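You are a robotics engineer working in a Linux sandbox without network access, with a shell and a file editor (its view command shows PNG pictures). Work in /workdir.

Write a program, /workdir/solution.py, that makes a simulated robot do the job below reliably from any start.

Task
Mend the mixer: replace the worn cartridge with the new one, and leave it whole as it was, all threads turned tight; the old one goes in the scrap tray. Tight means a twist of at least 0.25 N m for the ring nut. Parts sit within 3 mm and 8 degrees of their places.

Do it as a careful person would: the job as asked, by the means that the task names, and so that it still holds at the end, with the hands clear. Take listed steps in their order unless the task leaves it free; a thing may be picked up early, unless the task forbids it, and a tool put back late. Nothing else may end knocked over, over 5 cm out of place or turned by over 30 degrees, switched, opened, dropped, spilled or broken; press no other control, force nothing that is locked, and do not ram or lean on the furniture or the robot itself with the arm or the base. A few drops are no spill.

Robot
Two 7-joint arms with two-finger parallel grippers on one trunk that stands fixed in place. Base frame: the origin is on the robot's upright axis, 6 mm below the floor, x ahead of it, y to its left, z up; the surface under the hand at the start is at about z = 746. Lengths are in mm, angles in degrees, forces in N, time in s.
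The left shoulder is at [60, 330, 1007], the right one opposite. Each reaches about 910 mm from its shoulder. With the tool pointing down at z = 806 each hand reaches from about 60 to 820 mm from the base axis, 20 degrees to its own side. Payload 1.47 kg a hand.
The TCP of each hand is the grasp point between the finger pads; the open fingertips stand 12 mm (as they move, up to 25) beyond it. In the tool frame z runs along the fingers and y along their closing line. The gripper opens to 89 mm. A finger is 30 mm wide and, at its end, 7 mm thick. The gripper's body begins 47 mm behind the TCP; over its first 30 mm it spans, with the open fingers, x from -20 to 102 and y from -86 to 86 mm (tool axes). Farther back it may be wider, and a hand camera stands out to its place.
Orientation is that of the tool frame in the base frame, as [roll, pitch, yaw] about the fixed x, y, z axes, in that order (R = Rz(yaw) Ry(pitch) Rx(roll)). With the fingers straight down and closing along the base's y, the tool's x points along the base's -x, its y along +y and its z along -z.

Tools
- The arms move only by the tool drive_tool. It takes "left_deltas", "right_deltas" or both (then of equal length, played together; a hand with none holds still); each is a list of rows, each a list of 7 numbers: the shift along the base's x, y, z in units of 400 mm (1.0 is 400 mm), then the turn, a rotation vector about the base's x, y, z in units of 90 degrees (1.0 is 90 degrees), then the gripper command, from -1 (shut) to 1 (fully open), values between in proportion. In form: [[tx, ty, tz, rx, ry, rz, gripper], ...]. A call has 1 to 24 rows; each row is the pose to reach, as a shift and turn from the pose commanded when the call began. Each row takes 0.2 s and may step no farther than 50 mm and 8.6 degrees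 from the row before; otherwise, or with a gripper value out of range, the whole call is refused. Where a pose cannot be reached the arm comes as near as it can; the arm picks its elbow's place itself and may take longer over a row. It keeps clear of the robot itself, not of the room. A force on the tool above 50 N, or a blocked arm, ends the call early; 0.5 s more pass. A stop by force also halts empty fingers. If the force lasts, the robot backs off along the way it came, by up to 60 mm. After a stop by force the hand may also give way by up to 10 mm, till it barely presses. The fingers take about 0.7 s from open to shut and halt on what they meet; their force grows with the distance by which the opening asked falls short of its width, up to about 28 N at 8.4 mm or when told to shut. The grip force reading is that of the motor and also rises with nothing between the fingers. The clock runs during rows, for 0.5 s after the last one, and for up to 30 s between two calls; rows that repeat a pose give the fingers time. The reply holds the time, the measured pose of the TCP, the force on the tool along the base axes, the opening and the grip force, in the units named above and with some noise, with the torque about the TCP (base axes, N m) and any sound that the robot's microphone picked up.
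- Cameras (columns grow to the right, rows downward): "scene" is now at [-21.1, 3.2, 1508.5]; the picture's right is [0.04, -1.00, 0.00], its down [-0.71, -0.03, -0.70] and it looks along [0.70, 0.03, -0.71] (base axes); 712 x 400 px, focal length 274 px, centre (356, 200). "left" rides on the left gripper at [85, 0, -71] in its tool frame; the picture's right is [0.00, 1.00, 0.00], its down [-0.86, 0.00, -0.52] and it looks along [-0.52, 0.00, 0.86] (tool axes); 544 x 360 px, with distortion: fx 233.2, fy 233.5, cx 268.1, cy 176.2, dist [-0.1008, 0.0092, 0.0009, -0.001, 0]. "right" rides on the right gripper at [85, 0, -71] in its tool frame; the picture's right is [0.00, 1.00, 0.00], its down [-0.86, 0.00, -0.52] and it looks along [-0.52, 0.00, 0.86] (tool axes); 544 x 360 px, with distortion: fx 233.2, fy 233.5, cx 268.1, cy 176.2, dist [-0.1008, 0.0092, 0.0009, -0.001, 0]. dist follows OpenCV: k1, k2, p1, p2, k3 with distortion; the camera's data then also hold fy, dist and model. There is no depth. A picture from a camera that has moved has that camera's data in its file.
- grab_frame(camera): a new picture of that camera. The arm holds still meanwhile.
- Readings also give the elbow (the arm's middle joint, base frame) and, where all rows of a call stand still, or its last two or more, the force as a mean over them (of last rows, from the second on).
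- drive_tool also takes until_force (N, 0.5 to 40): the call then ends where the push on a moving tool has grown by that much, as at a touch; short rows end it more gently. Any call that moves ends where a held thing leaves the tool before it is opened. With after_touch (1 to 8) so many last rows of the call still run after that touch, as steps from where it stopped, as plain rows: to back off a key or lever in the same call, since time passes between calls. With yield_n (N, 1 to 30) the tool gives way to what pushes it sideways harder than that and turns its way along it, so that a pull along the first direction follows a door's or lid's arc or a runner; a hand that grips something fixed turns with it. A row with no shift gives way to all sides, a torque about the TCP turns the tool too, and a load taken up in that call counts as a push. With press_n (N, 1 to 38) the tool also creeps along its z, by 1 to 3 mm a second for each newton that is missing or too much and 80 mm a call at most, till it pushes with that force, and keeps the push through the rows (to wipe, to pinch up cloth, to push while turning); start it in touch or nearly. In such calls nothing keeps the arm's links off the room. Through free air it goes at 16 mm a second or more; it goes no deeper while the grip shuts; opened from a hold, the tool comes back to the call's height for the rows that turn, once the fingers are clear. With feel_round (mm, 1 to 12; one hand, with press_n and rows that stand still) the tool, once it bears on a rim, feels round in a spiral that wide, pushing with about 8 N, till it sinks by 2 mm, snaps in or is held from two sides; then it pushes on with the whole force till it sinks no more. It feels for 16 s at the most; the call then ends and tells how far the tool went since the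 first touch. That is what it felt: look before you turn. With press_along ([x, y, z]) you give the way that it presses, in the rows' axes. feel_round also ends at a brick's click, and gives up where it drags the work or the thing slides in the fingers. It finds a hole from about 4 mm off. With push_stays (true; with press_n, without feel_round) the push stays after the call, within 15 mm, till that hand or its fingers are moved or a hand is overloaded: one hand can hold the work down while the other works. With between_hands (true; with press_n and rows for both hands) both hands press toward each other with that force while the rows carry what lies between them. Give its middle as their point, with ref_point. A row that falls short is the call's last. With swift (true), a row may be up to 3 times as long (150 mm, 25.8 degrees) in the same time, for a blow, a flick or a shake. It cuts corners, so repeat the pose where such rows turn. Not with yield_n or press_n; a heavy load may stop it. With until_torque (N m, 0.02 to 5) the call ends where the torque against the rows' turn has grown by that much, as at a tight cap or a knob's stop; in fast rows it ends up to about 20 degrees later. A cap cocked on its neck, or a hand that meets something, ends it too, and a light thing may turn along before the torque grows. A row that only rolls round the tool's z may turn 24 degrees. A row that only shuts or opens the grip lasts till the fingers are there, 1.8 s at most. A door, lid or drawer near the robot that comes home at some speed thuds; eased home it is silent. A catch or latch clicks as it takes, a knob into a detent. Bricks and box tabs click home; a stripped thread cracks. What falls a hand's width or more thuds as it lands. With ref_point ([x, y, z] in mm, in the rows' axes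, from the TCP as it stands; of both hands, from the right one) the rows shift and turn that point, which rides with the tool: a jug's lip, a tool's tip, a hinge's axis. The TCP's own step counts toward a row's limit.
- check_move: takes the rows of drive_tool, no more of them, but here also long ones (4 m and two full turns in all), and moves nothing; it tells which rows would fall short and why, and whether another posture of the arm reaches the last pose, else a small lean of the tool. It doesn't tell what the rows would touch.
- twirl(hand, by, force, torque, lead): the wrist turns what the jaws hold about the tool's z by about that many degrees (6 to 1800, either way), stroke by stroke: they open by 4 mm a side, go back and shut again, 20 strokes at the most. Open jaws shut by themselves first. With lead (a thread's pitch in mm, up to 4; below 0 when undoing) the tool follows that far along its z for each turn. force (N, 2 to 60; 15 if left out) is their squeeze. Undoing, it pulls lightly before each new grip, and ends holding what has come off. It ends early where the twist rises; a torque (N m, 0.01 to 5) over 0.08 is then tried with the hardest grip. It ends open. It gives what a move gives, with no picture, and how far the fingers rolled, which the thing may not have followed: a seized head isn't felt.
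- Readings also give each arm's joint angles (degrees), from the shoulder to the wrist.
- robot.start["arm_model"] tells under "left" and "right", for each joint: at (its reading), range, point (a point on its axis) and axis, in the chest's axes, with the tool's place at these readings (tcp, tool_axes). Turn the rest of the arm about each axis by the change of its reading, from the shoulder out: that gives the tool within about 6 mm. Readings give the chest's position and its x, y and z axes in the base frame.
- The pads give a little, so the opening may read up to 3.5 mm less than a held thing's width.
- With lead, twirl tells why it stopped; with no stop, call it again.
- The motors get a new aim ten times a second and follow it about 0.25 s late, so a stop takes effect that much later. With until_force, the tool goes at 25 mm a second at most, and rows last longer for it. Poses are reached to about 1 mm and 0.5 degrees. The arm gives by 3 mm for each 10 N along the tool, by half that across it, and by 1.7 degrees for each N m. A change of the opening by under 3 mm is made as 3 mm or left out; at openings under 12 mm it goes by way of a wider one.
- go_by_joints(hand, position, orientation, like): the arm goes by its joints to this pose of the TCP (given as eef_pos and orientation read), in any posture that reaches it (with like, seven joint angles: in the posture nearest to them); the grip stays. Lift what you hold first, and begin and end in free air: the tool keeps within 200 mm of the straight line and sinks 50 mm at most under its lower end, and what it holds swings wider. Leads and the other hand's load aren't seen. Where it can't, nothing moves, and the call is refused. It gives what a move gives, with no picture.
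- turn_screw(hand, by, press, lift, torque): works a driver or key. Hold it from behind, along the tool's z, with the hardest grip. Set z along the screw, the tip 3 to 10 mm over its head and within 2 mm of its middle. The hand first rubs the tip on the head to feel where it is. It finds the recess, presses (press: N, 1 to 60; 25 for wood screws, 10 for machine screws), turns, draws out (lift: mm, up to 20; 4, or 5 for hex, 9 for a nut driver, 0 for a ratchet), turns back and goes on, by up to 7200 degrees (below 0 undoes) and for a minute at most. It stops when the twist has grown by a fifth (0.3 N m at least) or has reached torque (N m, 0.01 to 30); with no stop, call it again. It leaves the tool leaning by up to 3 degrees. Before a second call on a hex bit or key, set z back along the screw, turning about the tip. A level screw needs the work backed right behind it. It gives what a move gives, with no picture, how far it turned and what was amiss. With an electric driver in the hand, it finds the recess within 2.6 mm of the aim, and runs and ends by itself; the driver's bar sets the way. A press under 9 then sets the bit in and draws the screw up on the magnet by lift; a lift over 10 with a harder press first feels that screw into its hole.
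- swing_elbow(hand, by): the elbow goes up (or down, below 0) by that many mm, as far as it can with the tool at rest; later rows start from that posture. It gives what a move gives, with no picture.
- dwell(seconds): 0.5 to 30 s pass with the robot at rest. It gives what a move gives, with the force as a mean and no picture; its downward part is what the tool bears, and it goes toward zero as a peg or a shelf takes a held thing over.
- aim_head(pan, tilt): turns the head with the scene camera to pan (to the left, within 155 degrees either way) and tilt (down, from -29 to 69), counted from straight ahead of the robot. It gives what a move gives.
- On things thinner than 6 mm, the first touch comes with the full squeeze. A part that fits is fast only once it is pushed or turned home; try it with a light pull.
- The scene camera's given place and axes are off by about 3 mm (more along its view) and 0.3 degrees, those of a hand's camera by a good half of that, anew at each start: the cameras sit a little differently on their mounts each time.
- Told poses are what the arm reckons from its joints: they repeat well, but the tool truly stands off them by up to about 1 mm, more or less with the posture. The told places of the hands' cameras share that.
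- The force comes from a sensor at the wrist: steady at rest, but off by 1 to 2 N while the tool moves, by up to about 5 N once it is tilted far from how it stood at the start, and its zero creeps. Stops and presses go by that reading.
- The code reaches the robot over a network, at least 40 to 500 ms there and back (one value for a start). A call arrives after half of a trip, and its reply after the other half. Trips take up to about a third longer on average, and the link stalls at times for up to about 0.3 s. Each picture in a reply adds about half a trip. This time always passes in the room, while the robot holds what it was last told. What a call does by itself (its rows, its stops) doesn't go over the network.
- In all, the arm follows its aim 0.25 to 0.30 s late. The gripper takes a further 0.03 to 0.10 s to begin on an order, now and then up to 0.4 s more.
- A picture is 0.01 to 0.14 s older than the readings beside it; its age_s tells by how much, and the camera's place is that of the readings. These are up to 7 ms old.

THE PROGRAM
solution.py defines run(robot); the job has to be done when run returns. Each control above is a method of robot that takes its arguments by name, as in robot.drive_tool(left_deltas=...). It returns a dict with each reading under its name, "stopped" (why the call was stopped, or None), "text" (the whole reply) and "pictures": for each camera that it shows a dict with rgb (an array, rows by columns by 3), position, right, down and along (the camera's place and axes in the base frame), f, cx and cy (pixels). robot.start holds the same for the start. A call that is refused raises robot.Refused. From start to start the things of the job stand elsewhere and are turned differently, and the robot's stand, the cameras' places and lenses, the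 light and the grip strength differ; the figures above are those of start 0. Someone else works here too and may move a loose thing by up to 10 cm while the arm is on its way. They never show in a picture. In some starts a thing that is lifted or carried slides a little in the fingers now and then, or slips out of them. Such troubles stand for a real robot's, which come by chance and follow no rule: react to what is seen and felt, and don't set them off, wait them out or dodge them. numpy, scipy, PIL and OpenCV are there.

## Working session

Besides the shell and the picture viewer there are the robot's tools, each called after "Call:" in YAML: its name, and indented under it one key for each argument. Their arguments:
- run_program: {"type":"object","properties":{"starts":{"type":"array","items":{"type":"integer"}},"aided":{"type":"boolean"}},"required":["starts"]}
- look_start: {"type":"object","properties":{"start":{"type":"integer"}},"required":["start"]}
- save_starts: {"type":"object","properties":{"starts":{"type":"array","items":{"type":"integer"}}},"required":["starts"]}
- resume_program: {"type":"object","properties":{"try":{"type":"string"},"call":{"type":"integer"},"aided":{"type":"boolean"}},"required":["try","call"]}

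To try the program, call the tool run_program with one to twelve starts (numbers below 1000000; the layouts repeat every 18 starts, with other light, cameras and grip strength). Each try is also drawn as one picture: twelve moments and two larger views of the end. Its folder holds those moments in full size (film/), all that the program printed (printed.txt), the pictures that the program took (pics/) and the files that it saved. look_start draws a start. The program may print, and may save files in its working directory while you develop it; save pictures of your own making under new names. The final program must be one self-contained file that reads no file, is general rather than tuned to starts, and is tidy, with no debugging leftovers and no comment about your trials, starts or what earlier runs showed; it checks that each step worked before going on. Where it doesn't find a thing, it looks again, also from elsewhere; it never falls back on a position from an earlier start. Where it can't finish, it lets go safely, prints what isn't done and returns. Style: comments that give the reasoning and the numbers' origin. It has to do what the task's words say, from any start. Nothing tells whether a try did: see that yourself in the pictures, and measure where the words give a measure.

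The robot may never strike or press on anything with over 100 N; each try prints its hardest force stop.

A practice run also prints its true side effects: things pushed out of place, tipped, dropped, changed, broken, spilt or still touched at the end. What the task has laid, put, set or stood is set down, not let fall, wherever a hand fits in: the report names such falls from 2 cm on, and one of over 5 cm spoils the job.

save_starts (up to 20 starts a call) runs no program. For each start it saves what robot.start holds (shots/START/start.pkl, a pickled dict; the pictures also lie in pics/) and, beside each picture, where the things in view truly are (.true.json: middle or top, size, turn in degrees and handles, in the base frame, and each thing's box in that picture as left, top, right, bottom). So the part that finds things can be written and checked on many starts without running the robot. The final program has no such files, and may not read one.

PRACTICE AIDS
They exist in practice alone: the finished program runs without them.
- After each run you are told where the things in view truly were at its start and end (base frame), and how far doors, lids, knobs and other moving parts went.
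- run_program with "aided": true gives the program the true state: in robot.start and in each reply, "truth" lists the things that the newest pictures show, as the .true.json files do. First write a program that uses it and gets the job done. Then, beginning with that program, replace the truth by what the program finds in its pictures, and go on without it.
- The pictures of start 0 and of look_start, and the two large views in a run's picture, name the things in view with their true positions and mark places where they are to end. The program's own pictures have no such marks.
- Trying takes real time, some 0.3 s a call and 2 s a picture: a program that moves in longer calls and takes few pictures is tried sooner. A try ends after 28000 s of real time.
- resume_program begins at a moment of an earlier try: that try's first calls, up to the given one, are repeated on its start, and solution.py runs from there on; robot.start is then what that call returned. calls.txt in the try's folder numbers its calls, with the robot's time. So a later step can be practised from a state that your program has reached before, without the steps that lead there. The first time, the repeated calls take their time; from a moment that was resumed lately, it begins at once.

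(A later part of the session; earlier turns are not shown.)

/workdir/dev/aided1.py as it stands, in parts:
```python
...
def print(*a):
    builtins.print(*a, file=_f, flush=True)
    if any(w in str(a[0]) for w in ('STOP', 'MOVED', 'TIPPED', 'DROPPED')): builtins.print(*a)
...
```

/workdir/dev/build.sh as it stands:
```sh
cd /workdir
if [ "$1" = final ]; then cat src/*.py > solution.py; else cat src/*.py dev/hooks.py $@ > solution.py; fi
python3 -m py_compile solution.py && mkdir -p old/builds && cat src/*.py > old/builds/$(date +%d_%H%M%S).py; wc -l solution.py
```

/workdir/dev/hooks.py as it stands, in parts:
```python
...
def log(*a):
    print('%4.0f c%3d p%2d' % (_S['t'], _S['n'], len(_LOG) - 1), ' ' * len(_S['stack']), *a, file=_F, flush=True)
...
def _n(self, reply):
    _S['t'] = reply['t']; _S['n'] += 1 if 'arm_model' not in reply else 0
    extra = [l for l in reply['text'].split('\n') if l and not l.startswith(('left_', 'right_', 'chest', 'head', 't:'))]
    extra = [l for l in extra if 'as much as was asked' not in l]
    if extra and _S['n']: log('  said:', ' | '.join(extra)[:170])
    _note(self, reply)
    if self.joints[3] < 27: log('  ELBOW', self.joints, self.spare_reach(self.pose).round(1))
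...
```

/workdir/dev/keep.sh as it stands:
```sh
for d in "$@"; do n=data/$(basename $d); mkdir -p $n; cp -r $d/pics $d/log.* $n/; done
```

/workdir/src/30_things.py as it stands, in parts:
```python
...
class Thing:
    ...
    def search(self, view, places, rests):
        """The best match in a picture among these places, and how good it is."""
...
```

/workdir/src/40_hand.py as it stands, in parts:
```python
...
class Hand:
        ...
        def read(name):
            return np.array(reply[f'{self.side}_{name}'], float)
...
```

Call:
run_program:
  starts: [144]
  aided: true

```text
start 144: the program ran to its end; ended at 648 s after 277 calls; force stops 0; side effects: none; picture: runs/026_start144/film.png
truly, at the start (base frame, mm): new cartridge middle [689.0, -25.0, 781.0], turned 138.0 degrees; dome cover middle [703.0, 111.0, 842.0], turned -91.0 degrees; tap lever middle [673.0, 112.0, 874.0], turned -91.0 degrees; scrap top [674.0, -177.0, 749.0], turned -114.0 degrees
truly, at the end (base frame, mm): dome cover middle [703.0, 111.0, 842.0], turned -91.0 degrees; tap lever middle [673.0, 111.0, 874.0], turned -91.0 degrees; worn cartridge middle [676.0, -172.0, 784.0], turned -115.0 degrees; scrap top [674.0, -177.0, 749.0], turned -114.0 degrees
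```

```bash
cd /workdir && sh dev/keep.sh runs/026_start144; cat runs/026_start144/printed.txt | tail; cat runs/026_start144/log.txt | cut -c1-210
```

```text
   5 c  1 p-1     said: left joints allow a turn about the tool's z of: [240.0, -290.0]
   7 c  2 p-1     said: left joints allow a turn about the tool's z of: [250.0, -280.0]
  13 c  3 p-1     said: right joints allow a turn about the tool's z of: [240.0, -200.0]
  15 c  4 p-1     said: right joints allow a turn about the tool's z of: [220.0, -220.0]
  18 c  6 p 0     said: right joints allow a turn about the tool's z of: [180.0, -180.0]
  21 c  8 p 1     said: right joints allow a turn about the tool's z of: [170.0, -180.0]
  25 c 10 p 2     said: right joints allow a turn about the tool's z of: [280.0, -250.0]
  28 c 11 p 2     said: left joints allow a turn about the tool's z of: [220.0, -220.0]
  31 c 13 p 3     said: left joints allow a turn about the tool's z of: [170.0, -210.0]
  34 c 15 p 4     said: left joints allow a turn about the tool's z of: [170.0, -180.0]
  48 c 17 p 5      said: left joints allow a turn about the tool's z of: [60.0, -320.0]
  48 c 18 p 5      said: left joints allow a turn about the tool's z of: [60.0, -320.0]
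  54 c 20 p 6      said: left joints allow a turn about the tool's z of: [200.0, -160.0]
  58 c 21 p 6      said: left joints allow a turn about the tool's z of: [300.0, -70.0]
  64 c 23 p 7      said: left joints allow a turn about the tool's z of: [180.0, -190.0]
  65 c 24 p 7      said: left joints allow a turn about the tool's z of: [180.0, -190.0]
  65 c 25 p 8   measure_tap 0.9946312113280009 [702.6 111.1 747. ] h179.2 t0.0 true [703.0, 111.0, 842.0] (8s cpu)
  65 c 25 p 8  survey  (8s cpu)
  65 c 25 p 8  spot scrap tray True m0.71 [ 677.  -172.2  747. ] h66.0 t0.0 ERR [ 3.   4.8 15. ] yaw -90.0 truetilt 0 (7s cpu)
  65 c 25 p 8  spot new cartridge True m0.69 [689.7 -25.1 746.6] h48.1 t0.5 ERR [1.6 1.1 0.3] yaw 0.1 truetilt 0 (11s cpu)
  65 c 25 p 8    plan lever left cost 11 side 170 lean 0 -> [676. 267. 747.] h179.2 t0.0 
  86 c 26 p 8       said: left joints allow a turn about the tool's z of: [190.0, -180.0]
  88 c 27 p 8        said: left joints allow a turn about the tool's z of: [190.0, -180.0]
  88 c 27 p 8     sink False 
  89 c 28 p 8       said: left joints allow a turn about the tool's z of: [190.0, -180.0]
  90 c 29 p 8       said: left joints allow a turn about the tool's z of: [190.0, -180.0]
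  90 c 30 p 8       said: left joints allow a turn about the tool's z of: [190.0, -180.0]
  91 c 31 p 8       said: left joints allow a turn about the tool's z of: [190.0, -180.0]
  92 c 32 p 8       said: left joints allow a turn about the tool's z of: [190.0, -180.0]
  94 c 33 p 8        said: left joints allow a turn about the tool's z of: [190.0, -180.0]
  94 c 33 p 8     grasp lever True dw -0.3 
  95 c 34 p 8        said: left joints allow a turn about the tool's z of: [190.0, -180.0]
  96 c 35 p 8        said: left joints allow a turn about the tool's z of: [190.0, -180.0]
  97 c 36 p 8        said: left joints allow a turn about the tool's z of: [190.0, -180.0]
  98 c 37 p 8        said: left joints allow a turn about the tool's z of: [190.0, -180.0] | heard: pop
  99 c 38 p 8        said: left joints allow a turn about the tool's z of: [190.0, -180.0]
  99 c 38 p 8     strain +1 True n5 gone 10.4 peak 16.3 side 2.0 gap 8.1 
 101 c 39 p 8       said: left joints allow a turn about the tool's z of: [190.0, -180.0]
 101 c 39 p 8    take_off lever True 
 106 c 40 p 8       said: left joints allow a turn about the tool's z of: [190.0, -210.0]
 106 c 41 p 9     regard lever None d[ 0.1 -0.1 -0. ] rot[ 0.  -0.   0.8] ERR [ 1.7  0.3 -0.9] yaw -0.7 truetilt 1 
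 109 c 42 p 9        said: left joints allow a turn about the tool's z of: [200.0, -210.0]
 109 c 42 p 9     sink True gap -0.9 
 110 c 43 p 9       said: left joints allow a turn about the tool's z of: [200.0, -210.0]
 111 c 44 p 9       said: left joints allow a turn about the tool's z of: [190.0, -210.0]
 111 c 45 p10     check lever True m0.85 [677.6 267.2 747. ] h178.8 t0.0 ERR [ 2.4 -0.2  0.9] yaw -0.2 truetilt 0 
 111 c 45 p10    set_down lever True 
 111 c 45 p10   advance lever True 
 111 c 45 p10  bring lever None 
 111 c 45 p10    plan dome left cost 12 side 160 lean 0 -> [565.  12. 747.] h179.2 t0.0 
 115 c 46 p10       said: left joints allow a turn about the tool's z of: [180.0, -190.0]
 118 c 47 p10        said: left joints allow a turn about the tool's z of: [180.0, -190.0]
 118 c 47 p10     sink False 
 119 c 48 p10       said: left joints allow a turn about the tool's z of: [180.0, -190.0]
 120 c 49 p10       said: left joints allow a turn about the tool's z of: [180.0, -200.0]
 121 c 50 p10       said: left joints allow a turn about the tool's z of: [180.0, -190.0]
 122 c 51 p10       said: left joints allow a turn about the tool's z of: [180.0, -190.0]
 122 c 52 p10       said: left joints allow a turn about the tool's z of: [180.0, -200.0]
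 124 c 53 p10        said: left joints allow a turn about the tool's z of: [180.0, -200.0]
 124 c 53 p10     grasp dome True dw 0.7 
 125 c 54 p10        said: left joints allow a turn about the tool's z of: [180.0, -200.0]
 126 c 55 p10        said: left joints allow a turn about the tool's z of: [180.0, -190.0]
 127 c 56 p10        said: left joints allow a turn about the tool's z of: [180.0, -190.0]
 128 c 57 p10        said: left joints allow a turn about the tool's z of: [180.0, -190.0] | heard: pop
 129 c 58 p10        said: left joints allow a turn about the tool's z of: [180.0, -190.0]
 129 c 58 p10     strain +1 True n5 gone 15.0 peak 15.0 side 6.9 gap 18.1 
 131 c 59 p10       said: left joints allow a turn about the tool's z of: [180.0, -190.0]
 131 c 59 p10    take_off dome True 
 135 c 60 p10       said: left joints allow a turn about the tool's z of: [220.0, -190.0]
 135 c 61 p11     regard dome None d[ 0.5  0.1 -0. ] rot[-0.  0. -0.] ERR [ 1.5 -0.5  0.8] yaw -0.8 truetilt 0 
 138 c 62 p11        said: left joints allow a turn about the tool's z of: [220.0, -190.0]
 138 c 62 p11     sink True gap -0.5 
 139 c 63 p11       said: left joints allow a turn about the tool's z of: [220.0, -190.0]
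 140 c 64 p11       said: left joints allow a turn about the tool's z of: [220.0, -190.0]
 140 c 65 p12     check dome True m0.52 [565.7  11.1 747. ] h179.2 t0.0 ERR [0.7 0.1 1.1] yaw -0.8 truetilt 0 
 140 c 65 p12    set_down dome True 
 140 c 65 p12   advance dome True 
 140 c 65 p12  bring dome None 
 140 c 65 p12    plan stop ring left cost 12 side 160 lean 0 -> [550. 198. 747.] h179.2 t0.0 
 143 c 66 p12       said: left joints allow a turn about the tool's z of: [180.0, -190.0]
 146 c 67 p12        said: left joints allow a turn about the tool's z of: [180.0, -190.0]
 146 c 67 p12     sink False 
 147 c 68 p12       said: left joints allow a turn about the tool's z of: [180.0, -190.0]
 147 c 69 p12       said: left joints allow a turn about the tool's z of: [180.0, -190.0]
 148 c 70 p12       said: left joints allow a turn about the tool's z of: [180.0, -190.0]
 149 c 71 p12       said: left joints allow a turn about the tool's z of: [180.0, -190.0]
 150 c 72 p12       said: left joints allow a turn about the tool's z of: [180.0, -190.0]
 151 c 73 p12        said: left joints allow a turn about the tool's z of: [180.0, -190.0]
 151 c 73 p12     grasp stop ring True dw 1.5 
 152 c 74 p12        said: left joints allow a turn about the tool's z of: [180.0, -190.0]
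 153 c 75 p12        said: left joints allow a turn about the tool's z of: [180.0, -190.0]
 154 c 76 p12        said: left joints allow a turn about the tool's z of: [180.0, -190.0]
 154 c 76 p12     strain +1 True n3 gone 6.4 peak -0.0 side 0.7 gap 6.1 
 155 c 77 p12       said: left joints allow a turn about the tool's z of: [180.0, -190.0]
 155 c 77 p12    take_off stop ring True 
 160 c 78 p12       said: left joints allow a turn about the tool's z of: [210.0, -220.0]
 160 c 79 p13     regard stop ring None d[-0.1 -0.1  0.2] rot[-0.  -2.5  0. ] ERR [ 0.2 -0.1 -0.2] yaw 0.2 truetilt 0 
 160 c 80 p13       said: left joints allow a turn about the tool's z of: [210.0, -220.0]
 163 c 81 p13        said: left joints allow a turn about the tool's z of: [210.0, -220.0]
 163 c 81 p13     sink True gap -1.3 
 164 c 82 p13       said: left joints allow a turn about the tool's z of: [210.0, -220.0]
 165 c 83 p13       said: left joints allow a turn about the tool's z of: [210.0, -220.0]
 165 c 84 p14     check stop ring True m0.88 [552.2 197.2 747. ] h179.2 t0.0 ERR [1.2 0.2 1.9] yaw 0.2 truetilt 0 
 165 c 84 p14    set_down stop ring True 
 165 c 84 p14   advance stop ring True 
 165 c 84 p14  bring stop ring None 
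 165 c 84 p14    plan ring nut left cost 13 side 160 lean 0 -> [499. 108. 747.] h179.2 t0.0 
 168 c 85 p14       said: left joints allow a turn about the tool's z of: [180.0, -190.0]
 172 c 86 p14        said: left joints allow a turn about the tool's z of: [180.0, -190.0]
 172 c 86 p14     sink False 
 172 c 87 p14       said: left joints allow a turn about the tool's z of: [180.0, -190.0]
 174 c 88 p14        said: left joints allow a turn about the tool's z of: [180.0, -190.0]
 174 c 88 p14     grasp ring nut True dw 0.7 
 241 c 89 p14        said: fingers rolled: -890.0 | strokes: 6
 273 c 90 p14        said: fingers rolled: -360.0 | strokes: 3 | stopped: it has come off its thread and is still held
 273 c 90 p14     unscrew ring nut None 
 275 c 91 p14       said: left joints allow a turn about the tool's z of: [360.0, -20.0]
 275 c 91 p14    take_off ring nut True 
 281 c 92 p14       said: left joints allow a turn about the tool's z of: [190.0, -160.0]
 283 c 93 p14       said: left joints allow a turn about the tool's z of: [220.0, -210.0]
 283 c 94 p15     regard ring nut None d[ 1.1 -0.2 -0. ] rot[-0. -0. -0.] ERR [ 1.9 -0.3  0.8] yaw -1.8 truetilt 1 
 286 c 95 p15        said: left joints allow a turn about the tool's z of: [220.0, -210.0]
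 286 c 95 p15     sink True gap -0.2 
 287 c 96 p15       said: left joints allow a turn about the tool's z of: [220.0, -210.0]
 288 c 97 p15       said: left joints allow a turn about the tool's z of: [220.0, -210.0]
 288 c 98 p16     check ring nut True m0.82 [500.5 107.6 747. ] h179.2 t0.0 ERR [ 1.5 -0.4  1.2] yaw -1.8 truetilt 0 
 288 c 98 p16    set_down ring nut True 
 288 c 98 p16   advance ring nut True 
 288 c 98 p16  bring ring nut None 
 288 c 98 p16    plan worn cartridge left cost 62 side 160 lean 20 -> [ 677.  -172.2  750.5] h156.0 t0.0 
 292 c 99 p16       said: left joints allow a turn about the tool's z of: [200.0, -210.0]
 294 c100 p16        said: left joints allow a turn about the tool's z of: [200.0, -210.0]
 294 c100 p16     sink False 
 295 c101 p16       said: left joints allow a turn about the tool's z of: [200.0, -210.0]
 296 c102 p16       said: left joints allow a turn about the tool's z of: [200.0, -210.0]
 297 c103 p16       said: left joints allow a turn about the tool's z of: [200.0, -210.0]
 298 c104 p16       said: left joints allow a turn about the tool's z of: [200.0, -210.0]
 298 c105 p16       said: left joints allow a turn about the tool's z of: [200.0, -210.0]
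 299 c106 p16        said: left joints allow a turn about the tool's z of: [200.0, -210.0]
 299 c106 p16     grasp worn cartridge True dw -0.4 
 300 c107 p16        said: left joints allow a turn about the tool's z of: [200.0, -210.0]
 301 c108 p16        said: left joints allow a turn about the tool's z of: [200.0, -210.0]
 302 c109 p16        said: left joints allow a turn about the tool's z of: [200.0, -210.0]
 303 c110 p16        said: left joints allow a turn about the tool's z of: [200.0, -210.0]
 304 c111 p16        said: left joints allow a turn about the tool's z of: [200.0, -210.0]
 305 c112 p16        said: left joints allow a turn about the tool's z of: [200.0, -210.0]
 307 c113 p16        said: left joints allow a turn about the tool's z of: [200.0, -210.0]
 308 c114 p16        said: left joints allow a turn about the tool's z of: [200.0, -210.0]
 309 c115 p16        said: left joints allow a turn about the tool's z of: [200.0, -210.0]
 311 c116 p16        said: left joints allow a turn about the tool's z of: [200.0, -210.0]
 313 c117 p16        said: left joints allow a turn about the tool's z of: [200.0, -210.0]
 313 c117 p16     strain +1 True n11 gone 48.6 peak 15.5 side 2.0 gap 48.0 
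 314 c118 p16       said: left joints allow a turn about the tool's z of: [200.0, -210.0]
 314 c118 p16    take_off worn cartridge True 
 319 c119 p16       said: left joints allow a turn about the tool's z of: [180.0, -190.0]
 319 c120 p17     regard worn cartridge None d[ 0.3  0.1 -0. ] rot[-0.4  0.   1.1] ERR [ 0.  -0.8  0.4] yaw -0.3 truetilt 1 
 319 c120 p17     check scrap tray True m0.80 [ 674.7 -178.3  747. ] h66.1 t0.0 ERR [ 0.7 -1.3 15. ] yaw -89.9 truetilt 0 
 323 c121 p17        said: left joints allow a turn about the tool's z of: [180.0, -190.0]
 323 c121 p17     sink True gap 3.3 
 323 c122 p18     check scrap tray True m0.64 [ 673.  -174.4  747. ] h66.0 t0.0 ERR [-1.   2.6 15. ] yaw -90.0 truetilt 0 
 325 c123 p18       said: left joints allow a turn about the tool's z of: [180.0, -190.0]
 326 c124 p18       said: left joints allow a turn about the tool's z of: [180.0, -190.0]
 326 c125 p19     check worn cartridge True m0.67 [ 678.  -172.3  750.5] h156.6 t0.0 ERR [0.8 0.2 1.2] yaw 1.6 truetilt 0 
 326 c125 p19    set_down worn cartridge True 
 326 c125 p19   advance worn cartridge True 
 326 c125 p19  bring worn cartridge None 
 326 c125 p19    plan new cartridge left cost 69 side -60 lean 5 -> [702.6 111.1 805.9] h179.2 t0.0 
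 329 c126 p19       said: left joints allow a turn about the tool's z of: [200.0, -170.0]
 329 c127 p20     check new cartridge True m0.78 [688.6 -26.1 746.6] h47.8 t0.5 ERR [0.5 0.2 0.3] yaw -0.2 truetilt 0 
 330 c128 p20       said: left joints allow a turn about the tool's z of: [200.0, -170.0]
 334 c129 p20        said: left joints allow a turn about the tool's z of: [210.0, -170.0]
 334 c129 p20     sink False 
 334 c130 p21     check new cartridge True m0.84 [688.3 -26.3 746.2] h47.5 t0.5 ERR [ 0.2 -0.  -0.1] yaw -0.5 truetilt 0 
 335 c131 p21       said: left joints allow a turn about the tool's z of: [210.0, -170.0]
 336 c132 p21       said: left joints allow a turn about the tool's z of: [210.0, -170.0]
 336 c133 p21       said: left joints allow a turn about the tool's z of: [210.0, -170.0]
 337 c134 p21       said: left joints allow a turn about the tool's z of: [210.0, -170.0]
 338 c135 p21       said: left joints allow a turn about the tool's z of: [210.0, -170.0]
 340 c136 p21        said: left joints allow a turn about the tool's z of: [210.0, -170.0]
 340 c136 p21     grasp new cartridge True dw 0.1 
 340 c136 p21    pick_up new cartridge True 
 345 c137 p21       said: left joints allow a turn about the tool's z of: [320.0, -50.0]
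 346 c138 p21       said: left joints allow a turn about the tool's z of: [320.0, -50.0]
 346 c139 p22     regard new cartridge None d[-0.5 -0.1 -0. ] rot[ 0.4 -0.  -4.1] ERR [-0.7 -0.1  0.6] yaw -0.7 truetilt 2 
< truncated lines 185-189 >
...said: left joints allow a turn about the tool's z of: [320.0, -50.0]
 353 c144 p22         said: left joints allow a turn about the tool's z of: [320.0, -50.0]
 354 c145 p22         said: left joints allow a turn about the tool's z of: [320.0, -50.0]
 355 c146 p22         said: left joints allow a turn about the tool's z of: [320.0, -50.0]
 356 c147 p22         said: left joints allow a turn about the tool's z of: [320.0, -50.0]
 357 c148 p22         said: left joints allow a turn about the tool's z of: [320.0, -50.0]
 358 c149 p22         said: left joints allow a turn about the tool's z of: [320.0, -50.0]
 359 c150 p22         said: left joints allow a turn about the tool's z of: [320.0, -50.0]
 360 c151 p22         said: left joints allow a turn about the tool's z of: [320.0, -50.0]
 361 c152 p22         said: left joints allow a turn about the tool's z of: [320.0, -50.0]
 362 c153 p22         said: left joints allow a turn about the tool's z of: [320.0, -50.0]
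 363 c154 p22         said: left joints allow a turn about the tool's z of: [320.0, -50.0]
 364 c155 p22         said: left joints allow a turn about the tool's z of: [320.0, -50.0]
 365 c156 p22         said: left joints allow a turn about the tool's z of: [320.0, -50.0]
 367 c157 p22         said: left joints allow a turn about the tool's z of: [320.0, -50.0]
 367 c157 p22      strain -1 False n15 gone 29.1 peak 15.1 side 5.2 gap -0.2 
 367 c157 p22     push_in new cartridge True 
 369 c158 p22       said: left joints allow a turn about the tool's z of: [320.0, -50.0]
 369 c159 p23    put_on new cartridge True 
 369 c159 p23   advance new cartridge True 
 369 c159 p23  bring new cartridge None 
 369 c159 p23    plan ring nut left cost 3 side 160 lean 0 -> [702.6 111.1 831.5] h179.2 t0.0 
 374 c160 p23       said: left joints allow a turn about the tool's z of: [190.0, -180.0]
 375 c161 p23       said: left joints allow a turn about the tool's z of: [220.0, -210.0]
 375 c162 p24     check ring nut True m0.84 [500.4 107.7 747. ] h179.2 t0.0 ERR [ 1.4 -0.3  1.2] yaw -1.8 truetilt 0 
 378 c163 p24        said: left joints allow a turn about the tool's z of: [220.0, -210.0]
 378 c163 p24     sink False 
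 378 c164 p25     check ring nut True m0.82 [500.4 107.7 747.1] h179.2 t0.0 ERR [ 1.4 -0.3  1.3] yaw -1.8 truetilt 0 
 379 c165 p25       said: left joints allow a turn about the tool's z of: [220.0, -210.0]
 381 c166 p25        said: left joints allow a turn about the tool's z of: [220.0, -210.0]
 381 c166 p25     grasp ring nut True dw 0.1 
 381 c166 p25    pick_up ring nut True 
 386 c167 p25       said: left joints allow a turn about the tool's z of: [180.0, -190.0]
 386 c168 p26     regard ring nut None d[-0.3 -0.1  0. ] rot[ 0. -0. -0.] ERR [ 1.2 -0.8  1.3] yaw -1.8 truetilt 0 
 390 c169 p26        said: left joints allow a turn about the tool's z of: [190.0, -190.0]
 390 c169 p26     sink True gap 5.3 
 391 c170 p26       said: left joints allow a turn about the tool's z of: [190.0, -190.0]
 392 c171 p26        said: left joints allow a turn about the tool's z of: [190.0, -190.0]
 392 c172 p26        said: left joints allow a turn about the tool's z of: [190.0, -190.0]
 393 c173 p26        said: left joints allow a turn about the tool's z of: [190.0, -190.0]
 394 c174 p26        said: left joints allow a turn about the tool's z of: [190.0, -190.0]
 395 c175 p26        said: left joints allow a turn about the tool's z of: [190.0, -190.0]
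 460 c176 p26        said: fingers rolled: 1070.0 | strokes: 7
 483 c177 p26        said: fingers rolled: 84.0 | strokes: 3 | stopped: the twist at the wrist rose to the torque asked for
 483 c177 p26     tighten ring nut None 
 483 c178 p27    put_on ring nut True 
 483 c178 p27   advance ring nut True 
 483 c178 p27  bring ring nut None 
 483 c178 p27    plan stop ring left cost 3 side 160 lean 0 -> [702.6 111.1 845.8] h179.2 t0.0 
 487 c179 p27       said: left joints allow a turn about the tool's z of: [210.0, -220.0]
 487 c180 p28     check stop ring True m0.89 [552.4 197.  747. ] h179.2 t0.0 ERR [1.4 0.  1.9] yaw 0.2 truetilt 0 
 490 c181 p28        said: left joints allow a turn about the tool's z of: [210.0, -220.0]
 490 c181 p28     sink False 
 490 c182 p29     check stop ring True m0.89 [552.8 196.7 747.2] h179.2 t0.0 ERR [ 1.8 -0.3  2. ] yaw 0.2 truetilt 0 
 491 c183 p29       said: left joints allow a turn about the tool's z of: [210.0, -220.0]
 492 c184 p29       said: left joints allow a turn about the tool's z of: [210.0, -220.0]
 492 c185 p29       said: left joints allow a turn about the tool's z of: [210.0, -220.0]
 493 c186 p29       said: left joints allow a turn about the tool's z of: [210.0, -220.0]
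 494 c187 p29       said: left joints allow a turn about the tool's z of: [210.0, -220.0]
 495 c188 p29        said: left joints allow a turn about the tool's z of: [210.0, -220.0]
 495 c188 p29     grasp stop ring True dw 1.5 
 495 c188 p29    pick_up stop ring True 
 500 c189 p29       said: left joints allow a turn about the tool's z of: [190.0, -190.0]
 500 c190 p30     regard stop ring None d[-0.5 -0.1  0. ] rot[-0. -0.  0.] ERR [ 2.1 -0.6  1.7] yaw -7.8 truetilt 0 
 501 c191 p30       said: left joints allow a turn about the tool's z of: [190.0, -190.0]
 501 c192 p30       said: left joints allow a turn about the tool's z of: [190.0, -190.0]
 502 c193 p30       said: left joints allow a turn about the tool's z of: [190.0, -190.0]
 503 c194 p30       said: left joints allow a turn about the tool's z of: [190.0, -190.0]
 504 c195 p30       said: left joints allow a turn about the tool's z of: [190.0, -190.0]
 506 c196 p30        said: left joints allow a turn about the tool's z of: [190.0, -190.0]
 506 c196 p30     sink True gap 10.1 
 525 c197 p30       said: left joints allow a turn about the tool's z of: [190.0, -190.0] | the left tool went since the first touch: [1.2, -1.0, -0.5]
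 526 c198 p30        said: left joints allow a turn about the tool's z of: [190.0, -190.0]
 526 c198 p30     sink True gap 0.4 
 527 c199 p30       said: left joints allow a turn about the tool's z of: [190.0, -190.0]
 527 c200 p31    put_on stop ring True 
 527 c200 p31   advance stop ring True 
 527 c200 p31  bring stop ring None 
 527 c200 p31    plan dome left cost 3 side 150 lean 0 -> [702.6 111.1 825.9] h179.2 t0.0 
 530 c201 p31       said: left joints allow a turn about the tool's z of: [210.0, -200.0]
 530 c202 p32     check dome False m0.89 [565.7  11.1 747. ] h179.2 t0.0 ERR [0.7 0.1 1.1] yaw -0.8 truetilt 0 
 533 c203 p32        said: left joints allow a turn about the tool's z of: [220.0, -180.0]
 536 c205 p33        said: left joints allow a turn about the tool's z of: [180.0, -220.0]
 536 c206 p34      spot dome True m0.65 [565.4  13.1 746.1] h179.2 t1.9 ERR [0.6 1.5 0.2] yaw -0.8 truetilt 0 
 536 c206 p34     find dome None m0.65 [565.4  13.1 746.1] h179.2 t1.9 ERR [0.6 1.5 0.2] yaw -0.8 truetilt 0 
 536 c206 p34    pick_up dome False 
 536 c206 p34   advance dome False 
 536 c206 p34    plan dome left cost 4 side 160 lean 0 -> [702.6 111.1 825.9] h179.2 t0.0 
 541 c207 p34       said: left joints allow a turn about the tool's z of: [210.0, -190.0]
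 541 c208 p35     check dome False m0.65 [565.4  13.1 746.1] h179.2 t1.9 ERR [0.6 1.5 0.2] yaw -0.8 truetilt 0 
 544 c209 p35        said: left joints allow a turn about the tool's z of: [220.0, -180.0]
 546 c211 p36        said: left joints allow a turn about the tool's z of: [180.0, -220.0]
 546 c212 p37      spot dome True m0.70 [566.1  13.5 745.5] h179.2 t2.3 ERR [ 1.   1.8 -0.4] yaw -0.8 truetilt 0 
 546 c212 p37     find dome None m0.70 [566.1  13.5 745.5] h179.2 t2.3 ERR [ 1.   1.8 -0.4] yaw -0.8 truetilt 0 
 546 c212 p37    pick_up dome False 
 546 c212 p37   advance dome False 
 546 c212 p37    plan dome left cost 4 side 160 lean 0 -> [702.6 111.1 825.9] h179.2 t0.0 
 551 c213 p37       said: left joints allow a turn about the tool's z of: [220.0, -190.0]
 551 c214 p38     check dome True m0.51 [565.2  12.7 745.5] h179.2 t2.3 ERR [ 0.2  1.1 -0.4] yaw -0.8 truetilt 0 
 552 c215 p38       said: left joints allow a turn about the tool's z of: [220.0, -190.0]
 556 c216 p38        said: left joints allow a turn about the tool's z of: [220.0, -190.0]
 556 c216 p38     sink False 
 556 c217 p39     check dome True m0.65 [565.9  11.5 746.3] h179.2 t2.3 ERR [ 0.8 -0.1  0.4] yaw -0.8 truetilt 0 
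 557 c218 p39       said: left joints allow a turn about the tool's z of: [220.0, -190.0]
 558 c219 p39       said: left joints allow a turn about the tool's z of: [220.0, -190.0]
 558 c220 p39       said: left joints allow a turn about the tool's z of: [220.0, -190.0]
 559 c221 p39       said: left joints allow a turn about the tool's z of: [220.0, -190.0]
 561 c222 p39        said: left joints allow a turn about the tool's z of: [220.0, -190.0]
 561 c222 p39     grasp dome True dw 0.1 
 561 c222 p39    pick_up dome True 
 565 c223 p39       said: left joints allow a turn about the tool's z of: [190.0, -190.0]
 565 c224 p40     regard dome None d[ 0.2 -0.1 -1.9] rot[ 0.   0.5 -0. ] ERR [ 1.9 -0.8  1.3] yaw -1.9 truetilt 1 
 566 c225 p40       said: left joints allow a turn about the tool's z of: [190.0, -190.0]
 567 c226 p40       said: left joints allow a turn about the tool's z of: [190.0, -180.0]
 569 c227 p40       said: left joints allow a turn about the tool's z of: [190.0, -180.0]
 572 c228 p40        said: left joints allow a turn about the tool's z of: [190.0, -190.0]
 572 c228 p40     sink True gap 19.1 
 583 c229 p40       said: left joints allow a turn about the tool's z of: [190.0, -190.0] | the left tool went since the first touch: [0.1, 0.3, 0.0] | stopped in row 4 (left hand): it sank and be
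 584 c230 p40        said: left joints allow a turn about the tool's z of: [190.0, -190.0]
 584 c230 p40     sink True gap 2.1 
 586 c231 p40       said: left joints allow a turn about the tool's z of: [190.0, -190.0]
 587 c232 p40        said: left joints allow a turn about the tool's z of: [190.0, -190.0]
 588 c233 p40        said: left joints allow a turn about the tool's z of: [190.0, -190.0]
 589 c234 p40        said: left joints allow a turn about the tool's z of: [190.0, -190.0]
 592 c235 p40         said: left joints allow a turn about the tool's z of: [190.0, -190.0]
 592 c235 p40      sink True 
 592 c236 p40         said: left joints allow a turn about the tool's z of: [190.0, -190.0]
 594 c237 p40         said: left joints allow a turn about the tool's z of: [190.0, -190.0]
 595 c238 p40         said: left joints allow a turn about the tool's z of: [190.0, -190.0]
 596 c239 p40         said: left joints allow a turn about the tool's z of: [190.0, -190.0]
 599 c240 p40         said: left joints allow a turn about the tool's z of: [190.0, -190.0]
 600 c241 p40         said: left joints allow a turn about the tool's z of: [190.0, -190.0]
 601 c242 p40         said: left joints allow a turn about the tool's z of: [190.0, -190.0] | heard: snap
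 603 c243 p40         said: left joints allow a turn about the tool's z of: [190.0, -190.0]
 603 c243 p40      strain -1 True n8 gone 1.2 peak 22.1 side 2.7 
 603 c243 p40     press_home dome None 
 603 c244 p41    put_on dome True 
 603 c244 p41   advance dome True 
 603 c244 p41  bring dome None 
 603 c244 p41    plan lever left cost 3 side 170 lean 0 -> [702.6 111.1 860.9] h179.2 t0.0 
 606 c245 p41       said: left joints allow a turn about the tool's z of: [190.0, -200.0]
 606 c246 p42     check lever True m0.78 [677.7 267.2 747. ] h179.1 t0.0 ERR [ 2.5 -0.4  0.9] yaw 0.1 truetilt 0 
 609 c247 p42        said: left joints allow a turn about the tool's z of: [200.0, -210.0]
 609 c247 p42     sink False 
 609 c248 p43     check lever True m0.87 [677.  267.4 745.7] h178.6 t0.0 ERR [ 1.8  0.  -0.4] yaw -0.4 truetilt 0 
 611 c249 p43       said: left joints allow a turn about the tool's z of: [200.0, -210.0]
 612 c250 p43       said: left joints allow a turn about the tool's z of: [200.0, -210.0]
 612 c251 p43       said: left joints allow a turn about the tool's z of: [200.0, -210.0]
 613 c252 p43       said: left joints allow a turn about the tool's z of: [200.0, -210.0]
 614 c253 p43       said: left joints allow a turn about the tool's z of: [200.0, -210.0]
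 616 c254 p43        said: left joints allow a turn about the tool's z of: [200.0, -210.0]
 616 c254 p43     grasp lever True dw -0.3 
 616 c254 p43    pick_up lever True 
 620 c255 p43       said: left joints allow a turn about the tool's z of: [200.0, -180.0]
 620 c256 p44     regard lever None d[-1.1 -0.1  0. ] rot[-0.   0.  -0.6] ERR [ 0.1 -0.4 -0.7] yaw 0.5 truetilt 0 
 621 c257 p44       said: left joints allow a turn about the tool's z of: [200.0, -180.0]
 623 c258 p44        said: left joints allow a turn about the tool's z of: [200.0, -180.0]
 623 c258 p44     sink True gap 12.2 
 626 c259 p44       said: left joints allow a turn about the tool's z of: [200.0, -180.0] | the left tool went since the first touch: [0.1, 0.2, -11.4] | stopped in row 4 (left hand): it sank and 
 627 c260 p44        said: left joints allow a turn about the tool's z of: [200.0, -180.0]
 627 c260 p44     sink True gap 0.4 
 628 c261 p44       said: left joints allow a turn about the tool's z of: [200.0, -180.0]
 629 c262 p44        said: left joints allow a turn about the tool's z of: [200.0, -180.0]
 631 c263 p44        said: left joints allow a turn about the tool's z of: [200.0, -180.0]
 632 c264 p44        said: left joints allow a turn about the tool's z of: [200.0, -180.0]
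 634 c265 p44         said: left joints allow a turn about the tool's z of: [200.0, -180.0]
 634 c265 p44      sink True 
 634 c266 p44         said: left joints allow a turn about the tool's z of: [200.0, -180.0]
 636 c267 p44         said: left joints allow a turn about the tool's z of: [200.0, -180.0]
 636 c268 p44         said: left joints allow a turn about the tool's z of: [200.0, -180.0]
 637 c269 p44         said: left joints allow a turn about the tool's z of: [200.0, -180.0]
 638 c270 p44         said: left joints allow a turn about the tool's z of: [200.0, -180.0]
 639 c271 p44         said: left joints allow a turn about the tool's z of: [200.0, -180.0] | heard: snap
 641 c272 p44         said: left joints allow a turn about the tool's z of: [200.0, -180.0]
 641 c272 p44      strain -1 True n7 gone 1.4 peak 19.7 side 6.4 
 641 c272 p44     press_home lever None 
 641 c273 p45    put_on lever True 
 641 c273 p45   advance lever True 
 641 c273 p45  bring lever None 
 642 c274 p45    said: right joints allow a turn about the tool's z of: [280.0, -250.0]
 642 c275 p45    said: right joints allow a turn about the tool's z of: [280.0, -250.0]
 644 c276 p45    said: left joints allow a turn about the tool's z of: [200.0, -180.0]
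 648 c277 p45    said: left joints allow a turn about the tool's z of: [250.0, -280.0]
 648 c277 p45  END cpu 38
```

View /workdir/runs/026_start144/film.png

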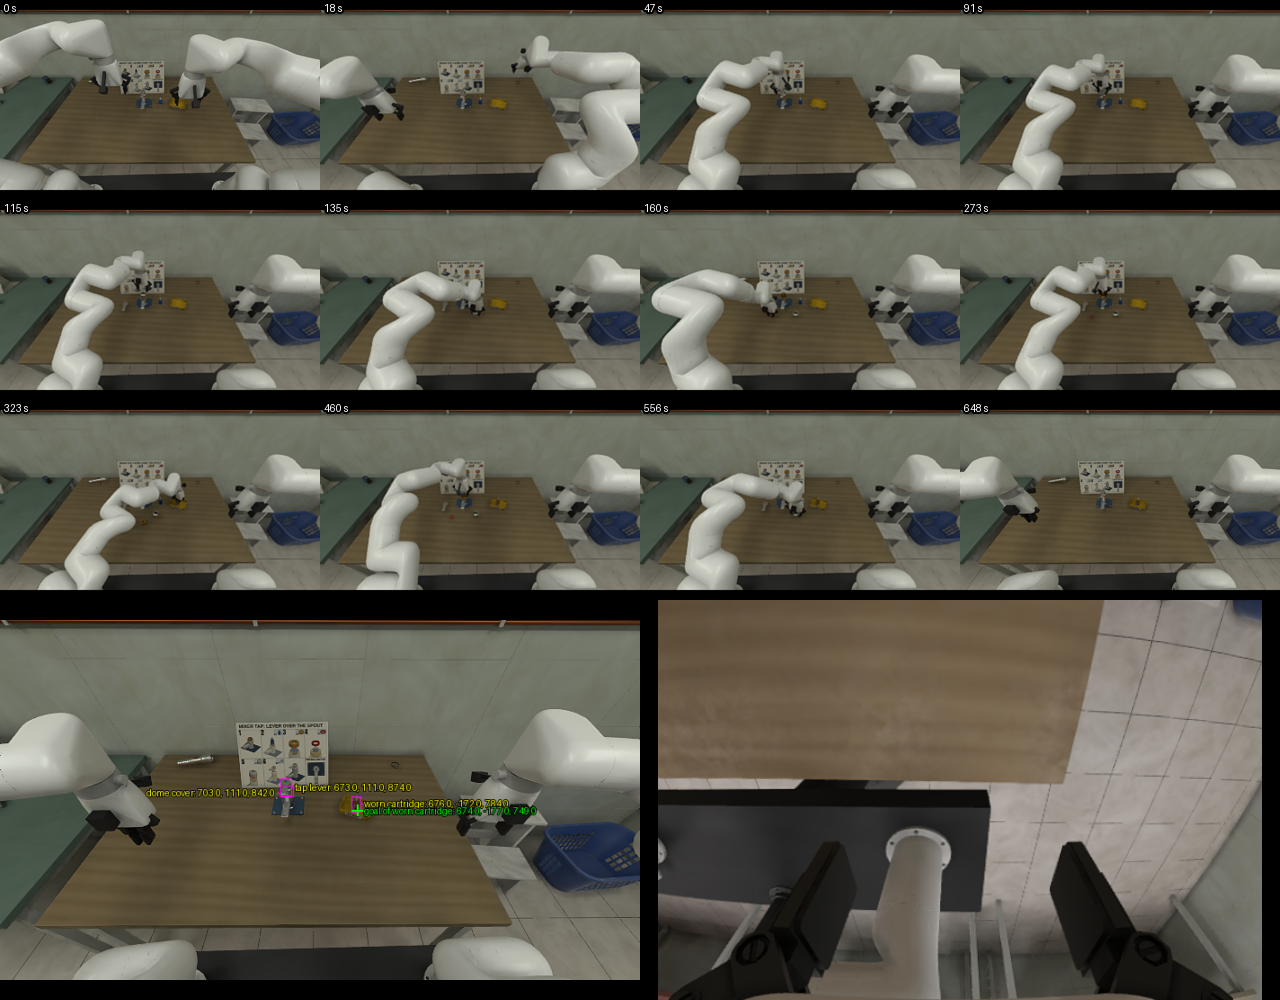

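```bash
cd /workdir && python3 - <<'E'
s=open('dev/hooks.py').read()
s=s.replace("if 'as much as was asked' not in l]","if 'as much as was asked' not in l and 'joints allow' not in l]")
open('dev/hooks.py','w').write(s)
E
cat > dev/brief.py <<'E'
"""brief.py run-prefix... : the unusual lines of the logs"""
import sys, glob, re, os
for pre in sys.argv[1:]:
  for d in sorted(glob.glob(f'/workdir/runs/{pre}*')):
    if not os.path.exists(d + '/log.txt'): continue
    if not os.path.exists('/workdir/data/' + os.path.basename(d)): os.system(f'cd /workdir; sh dev/keep.sh {d}')
    L = open(d + '/log.txt').read().split('\n')
    print('==', os.path.basename(d), open(d + '/printed.txt').read().strip()[-200:], L[-2] if len(L) > 1 else '')
    for l in L:
        m = re.search(r' m(\d\.\d\d)', l)
        e = re.search(r'ERR \[([^\]]*)\] yaw (\S+)', l)
        big = e and 'tray' not in l and (max(abs(float(x)) for x in e.group(1).split()) > 3 or ('lever' in l or 'cartridge' in l) and abs(float(e.group(2))) > 3)
        if re.search(r'RAISED|Traceback|Error|ELBOW|first touch|left the tool|blocked|thud|crack|short', l) or big or (m and float(m.group(1)) < 0.56) or \
           (' False' in l and not re.search(r'sink False $|advance|strain -1 False n\d+ gone [23]', l)) or (' find ' in l):
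            print(re.sub(r' +', ' ', l).replace('the left tool went since the first touch', 'felt').replace('stopped in row 4 (left hand)', '')[:165])
E
sh dev/build.sh
```

```text
1232 solution.py
```

Call:
run_program:
  starts: [145,146,147,148,149,150]
  aided: true

```text
start 145: the program ran to its end; ended at 614 s after 267 calls; force stops 0; side effects: none; picture: runs/027_start145/film.png
truly, at the start (base frame, mm): new cartridge middle [722.0, -26.0, 779.0], turned 88.0 degrees; dome cover middle [680.0, 137.0, 844.0], turned -88.0 degrees; tap lever middle [649.0, 136.0, 878.0], turned -88.0 degrees; scrap top [611.0, -83.0, 746.0], turned -5.0 degrees; scrap tray middle [611.0, -83.0, 756.0], turned -5.0 degrees
truly, at the end (base frame, mm): dome cover middle [680.0, 137.0, 844.0], turned -87.0 degrees; tap lever middle [649.0, 136.0, 878.0], turned -89.0 degrees; worn cartridge middle [611.0, -82.0, 783.0], turned -109.0 degrees; scrap top [611.0, -83.0, 746.0], turned -5.0 degrees

start 146: the program ran to its end; ended at 615 s after 280 calls; force stops 0; side effects: none; picture: runs/027_start146/film.png
truly, at the start (base frame, mm): new cartridge middle [693.0, 118.0, 770.0], turned -87.0 degrees; dome cover middle [690.0, 208.0, 830.0], turned -92.0 degrees; tap lever middle [661.0, 209.0, 862.0], turned -92.0 degrees; scrap top [568.0, 48.0, 740.0], turned -85.0 degrees; scrap tray middle [568.0, 48.0, 749.0], turned -85.0 degrees
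truly, at the end (base frame, mm): dome cover middle [690.0, 208.0, 830.0], turned -93.0 degrees; tap lever middle [661.0, 209.0, 862.0], turned -92.0 degrees; worn cartridge middle [566.0, 49.0, 774.0], turned -114.0 degrees; scrap top [568.0, 48.0, 740.0], turned -85.0 degrees

start 147: the program crashed; ended at 56 s after 20 calls; force stops 0; side effects: none; picture: runs/027_start147/film.png
truly, at the start (base frame, mm): new cartridge middle [642.0, -207.0, 768.0], turned -112.0 degrees; dome cover middle [710.0, 128.0, 831.0], turned -88.0 degrees; tap lever middle [680.0, 127.0, 864.0], turned -88.0 degrees; scrap top [806.0, -190.0, 736.0], turned -76.0 degrees
truly, at the end (base frame, mm): new cartridge middle [642.0, -207.0, 768.0], turned -112.0 degrees; dome cover middle [710.0, 128.0, 831.0], turned -88.0 degrees; tap lever middle [680.0, 127.0, 864.0], turned -88.0 degrees; scrap top [806.0, -190.0, 736.0], turned -76.0 degrees; leaflet middle [913.0, 167.0, 870.0], turned -94.0 degrees
Traceback (most recent call last):
  File "solution.py", line 1227, in run
    _run(_Spy(robot))
    ~~~~^^^^^^^^^^^^^
  File "solution.py", line 1125, in run
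    job.mend()
    ~~~~~~~~^^
  File "solution.py", line 809, in mend
    scale, views = self.survey()
                   ~~~~~~~~~~~^^
  File "solution.py", line 1153, in g
    r = f(self, *a, **k)
  File "solution.py", line 729, in survey
    scale = self.measure_tap(views)
  File "solution.py", line 1153, in g
    r = f(self, *a, **k)
  File "solution.py", line 756, in measure_tap
    self.travel(hand, hand.within_reach(tool_pose(place, away + side)))
    ~~~~~~~~~~~^^^^^^^^^^^^^^^^^^^^^^^^^^^^^^^^^^^^^^^^^^^^^^^^^^^^^^^^
  File "solution.py", line 708, in travel
    if not hand.drive(poses + [goal]):
           ~~~~~~~~~~^^^^^^^^^^^^^^^^
  File "solution.py", line 629, in drive
    self.note(self.robot.drive_tool(**{f'{self.side}_deltas': rows}, **options))
    ~~~~~~~~~^^^^^^^^^^^^^^^^^^^^^^^^^^^^^^^^^^^^^^^^^^^^^^^^^^^^^^^^^^^^^^^^^^^
  File "solution.py", line 1168, in _n
    if self.joints[3] < 27: log('  ELBOW', self.joints, self.spare_reach(self.pose).round(1))
                                                        ^^^^^^^^^^^^^^^^^^^^^^^^^^^^^^^^^
AttributeError: 'float' object has no attribute 'round'

start 148: the program crashed; ended at 55 s after 20 calls; force stops 0; side effects: none; picture: runs/027_start148/film.png
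truly, at the start (base frame, mm): new cartridge middle [657.0, -19.0, 770.0], turned -110.0 degrees; dome cover middle [717.0, 88.0, 832.0], turned -92.0 degrees; tap lever middle [688.0, 90.0, 864.0], turned -92.0 degrees; scrap top [584.0, -162.0, 739.0], turned 55.0 degrees; scrap tray middle [584.0, -162.0, 748.0], turned 55.0 degrees
truly, at the end (base frame, mm): new cartridge middle [657.0, -19.0, 770.0], turned -110.0 degrees; dome cover middle [717.0, 88.0, 832.0], turned -92.0 degrees; tap lever middle [688.0, 90.0, 864.0], turned -92.0 degrees; scrap top [584.0, -162.0, 739.0], turned 55.0 degrees; leaflet middle [926.0, -55.0, 877.0], turned -87.0 degrees; scrap tray middle [584.0, -162.0, 748.0], turned 55.0 degrees
Traceback (most recent call last):
  File "solution.py", line 1227, in run
    _run(_Spy(robot))
    ~~~~^^^^^^^^^^^^^
  File "solution.py", line 1125, in run
    job.mend()
    ~~~~~~~~^^
  File "solution.py", line 809, in mend
    scale, views = self.survey()
                   ~~~~~~~~~~~^^
  File "solution.py", line 1153, in g
    r = f(self, *a, **k)
  File "solution.py", line 729, in survey
    scale = self.measure_tap(views)
  File "solution.py", line 1153, in g
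    r = f(self, *a, **k)
  File "solution.py", line 756, in measure_tap
    self.travel(hand, hand.within_reach(tool_pose(place, away + side)))
    ~~~~~~~~~~~^^^^^^^^^^^^^^^^^^^^^^^^^^^^^^^^^^^^^^^^^^^^^^^^^^^^^^^^
  File "solution.py", line 708, in travel
    if not hand.drive(poses + [goal]):
           ~~~~~~~~~~^^^^^^^^^^^^^^^^
  File "solution.py", line 629, in drive
    self.note(self.robot.drive_tool(**{f'{self.side}_deltas': rows}, **options))
    ~~~~~~~~~^^^^^^^^^^^^^^^^^^^^^^^^^^^^^^^^^^^^^^^^^^^^^^^^^^^^^^^^^^^^^^^^^^^
  File "solution.py", line 1168, in _n
    if self.joints[3] < 27: log('  ELBOW', self.joints, self.spare_reach(self.pose).round(1))
                                                        ^^^^^^^^^^^^^^^^^^^^^^^^^^^^^^^^^
AttributeError: 'float' object has no attribute 'round'

start 149: the program ran to its end; ended at 1018 s after 499 calls; force stops 0; side effects: none; picture: runs/027_start149/film.png
truly, at the start (base frame, mm): new cartridge middle [551.0, -18.0, 771.0], turned 152.0 degrees; dome cover middle [676.0, 149.0, 834.0], turned -89.0 degrees; tap lever middle [646.0, 149.0, 867.0], turned -89.0 degrees; scrap top [689.0, -28.0, 739.0], turned 24.0 degrees; scrap tray middle [689.0, -28.0, 748.0], turned 24.0 degrees
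truly, at the end (base frame, mm): dome cover middle [676.0, 149.0, 834.0], turned -89.0 degrees; tap lever middle [646.0, 149.0, 867.0], turned -89.0 degrees; worn cartridge middle [690.0, -23.0, 775.0], turned -109.0 degrees; scrap top [689.0, -28.0, 739.0], turned 24.0 degrees

start 150: the program crashed; ended at 467 s after 157 calls; force stops 0; side effects: none; picture: runs/027_start150/film.png
truly, at the start (base frame, mm): new cartridge middle [765.0, 81.0, 765.0], turned 43.0 degrees; dome cover middle [690.0, 224.0, 828.0], turned -91.0 degrees; tap lever middle [661.0, 225.0, 860.0], turned -91.0 degrees; scrap top [531.0, 154.0, 734.0], turned 50.0 degrees; scrap tray middle [531.0, 154.0, 743.0], turned 50.0 degrees
truly, at the end (base frame, mm): new cartridge middle [765.0, 81.0, 765.0], turned 43.0 degrees; hot stop ring middle [584.0, -1.0, 734.0], turned -91.0 degrees; dome cover middle [517.0, 318.0, 748.0], turned -91.0 degrees; worn cartridge middle [529.0, 154.0, 769.0], turned -102.0 degrees; scrap top [531.0, 154.0, 734.0], turned 50.0 degrees; leaflet middle [909.0, 222.0, 871.0], turned -91.0 degrees; scrap tray middle [531.0, 154.0, 743.0], turned 50.0 degrees
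Traceback (most recent call last):
  File "solution.py", line 1227, in run
    _run(_Spy(robot))
    ~~~~^^^^^^^^^^^^^
  File "solution.py", line 1125, in run
    job.mend()
    ~~~~~~~~^^
  File "solution.py", line 826, in mend
    self.bring(part, goal)
    ~~~~~~~~~~^^^^^^^^^^^^
  File "solution.py", line 1153, in g
    r = f(self, *a, **k)
  File "solution.py", line 832, in bring
    if self.advance(part, goal):
       ~~~~~~~~~~~~^^^^^^^^^^^^
  File "solution.py", line 1153, in g
    r = f(self, *a, **k)
  File "solution.py", line 847, in advance
    if not (hand.load or (self.take_off if self.on_tap(part) else self.pick_up)(part, hand, move.grip)):
                         ~~~~~~~~~~~~~~~~~~~~~~~~~~~~~~~~~~~~~~~~~~~~~~~~~~~~~~^^^^^^^^^^^^^^^^^^^^^^^
  File "solution.py", line 1153, in g
    r = f(self, *a, **k)
  File "solution.py", line 953, in pick_up
    self.travel(hand, raised(planned @ grip, rise))
    ~~~~~~~~~~~^^^^^^^^^^^^^^^^^^^^^^^^^^^^^^^^^^^^
  File "solution.py", line 708, in travel
    if not hand.drive(poses + [goal]):
           ~~~~~~~~~~^^^^^^^^^^^^^^^^
  File "solution.py", line 629, in drive
    self.note(self.robot.drive_tool(**{f'{self.side}_deltas': rows}, **options))
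    ~~~~~~~~~^^^^^^^^^^^^^^^^^^^^^^^^^^^^^^^^^^^^^^^^^^^^^^^^^^^^^^^^^^^^^^^^^^^
  File "solution.py", line 1168, in _n
    if self.joints[3] < 27: log('  ELBOW', self.joints, self.spare_reach(self.pose).round(1))
                                                        ^^^^^^^^^^^^^^^^^^^^^^^^^^^^^^^^^
AttributeError: 'float' object has no attribute 'round'
```

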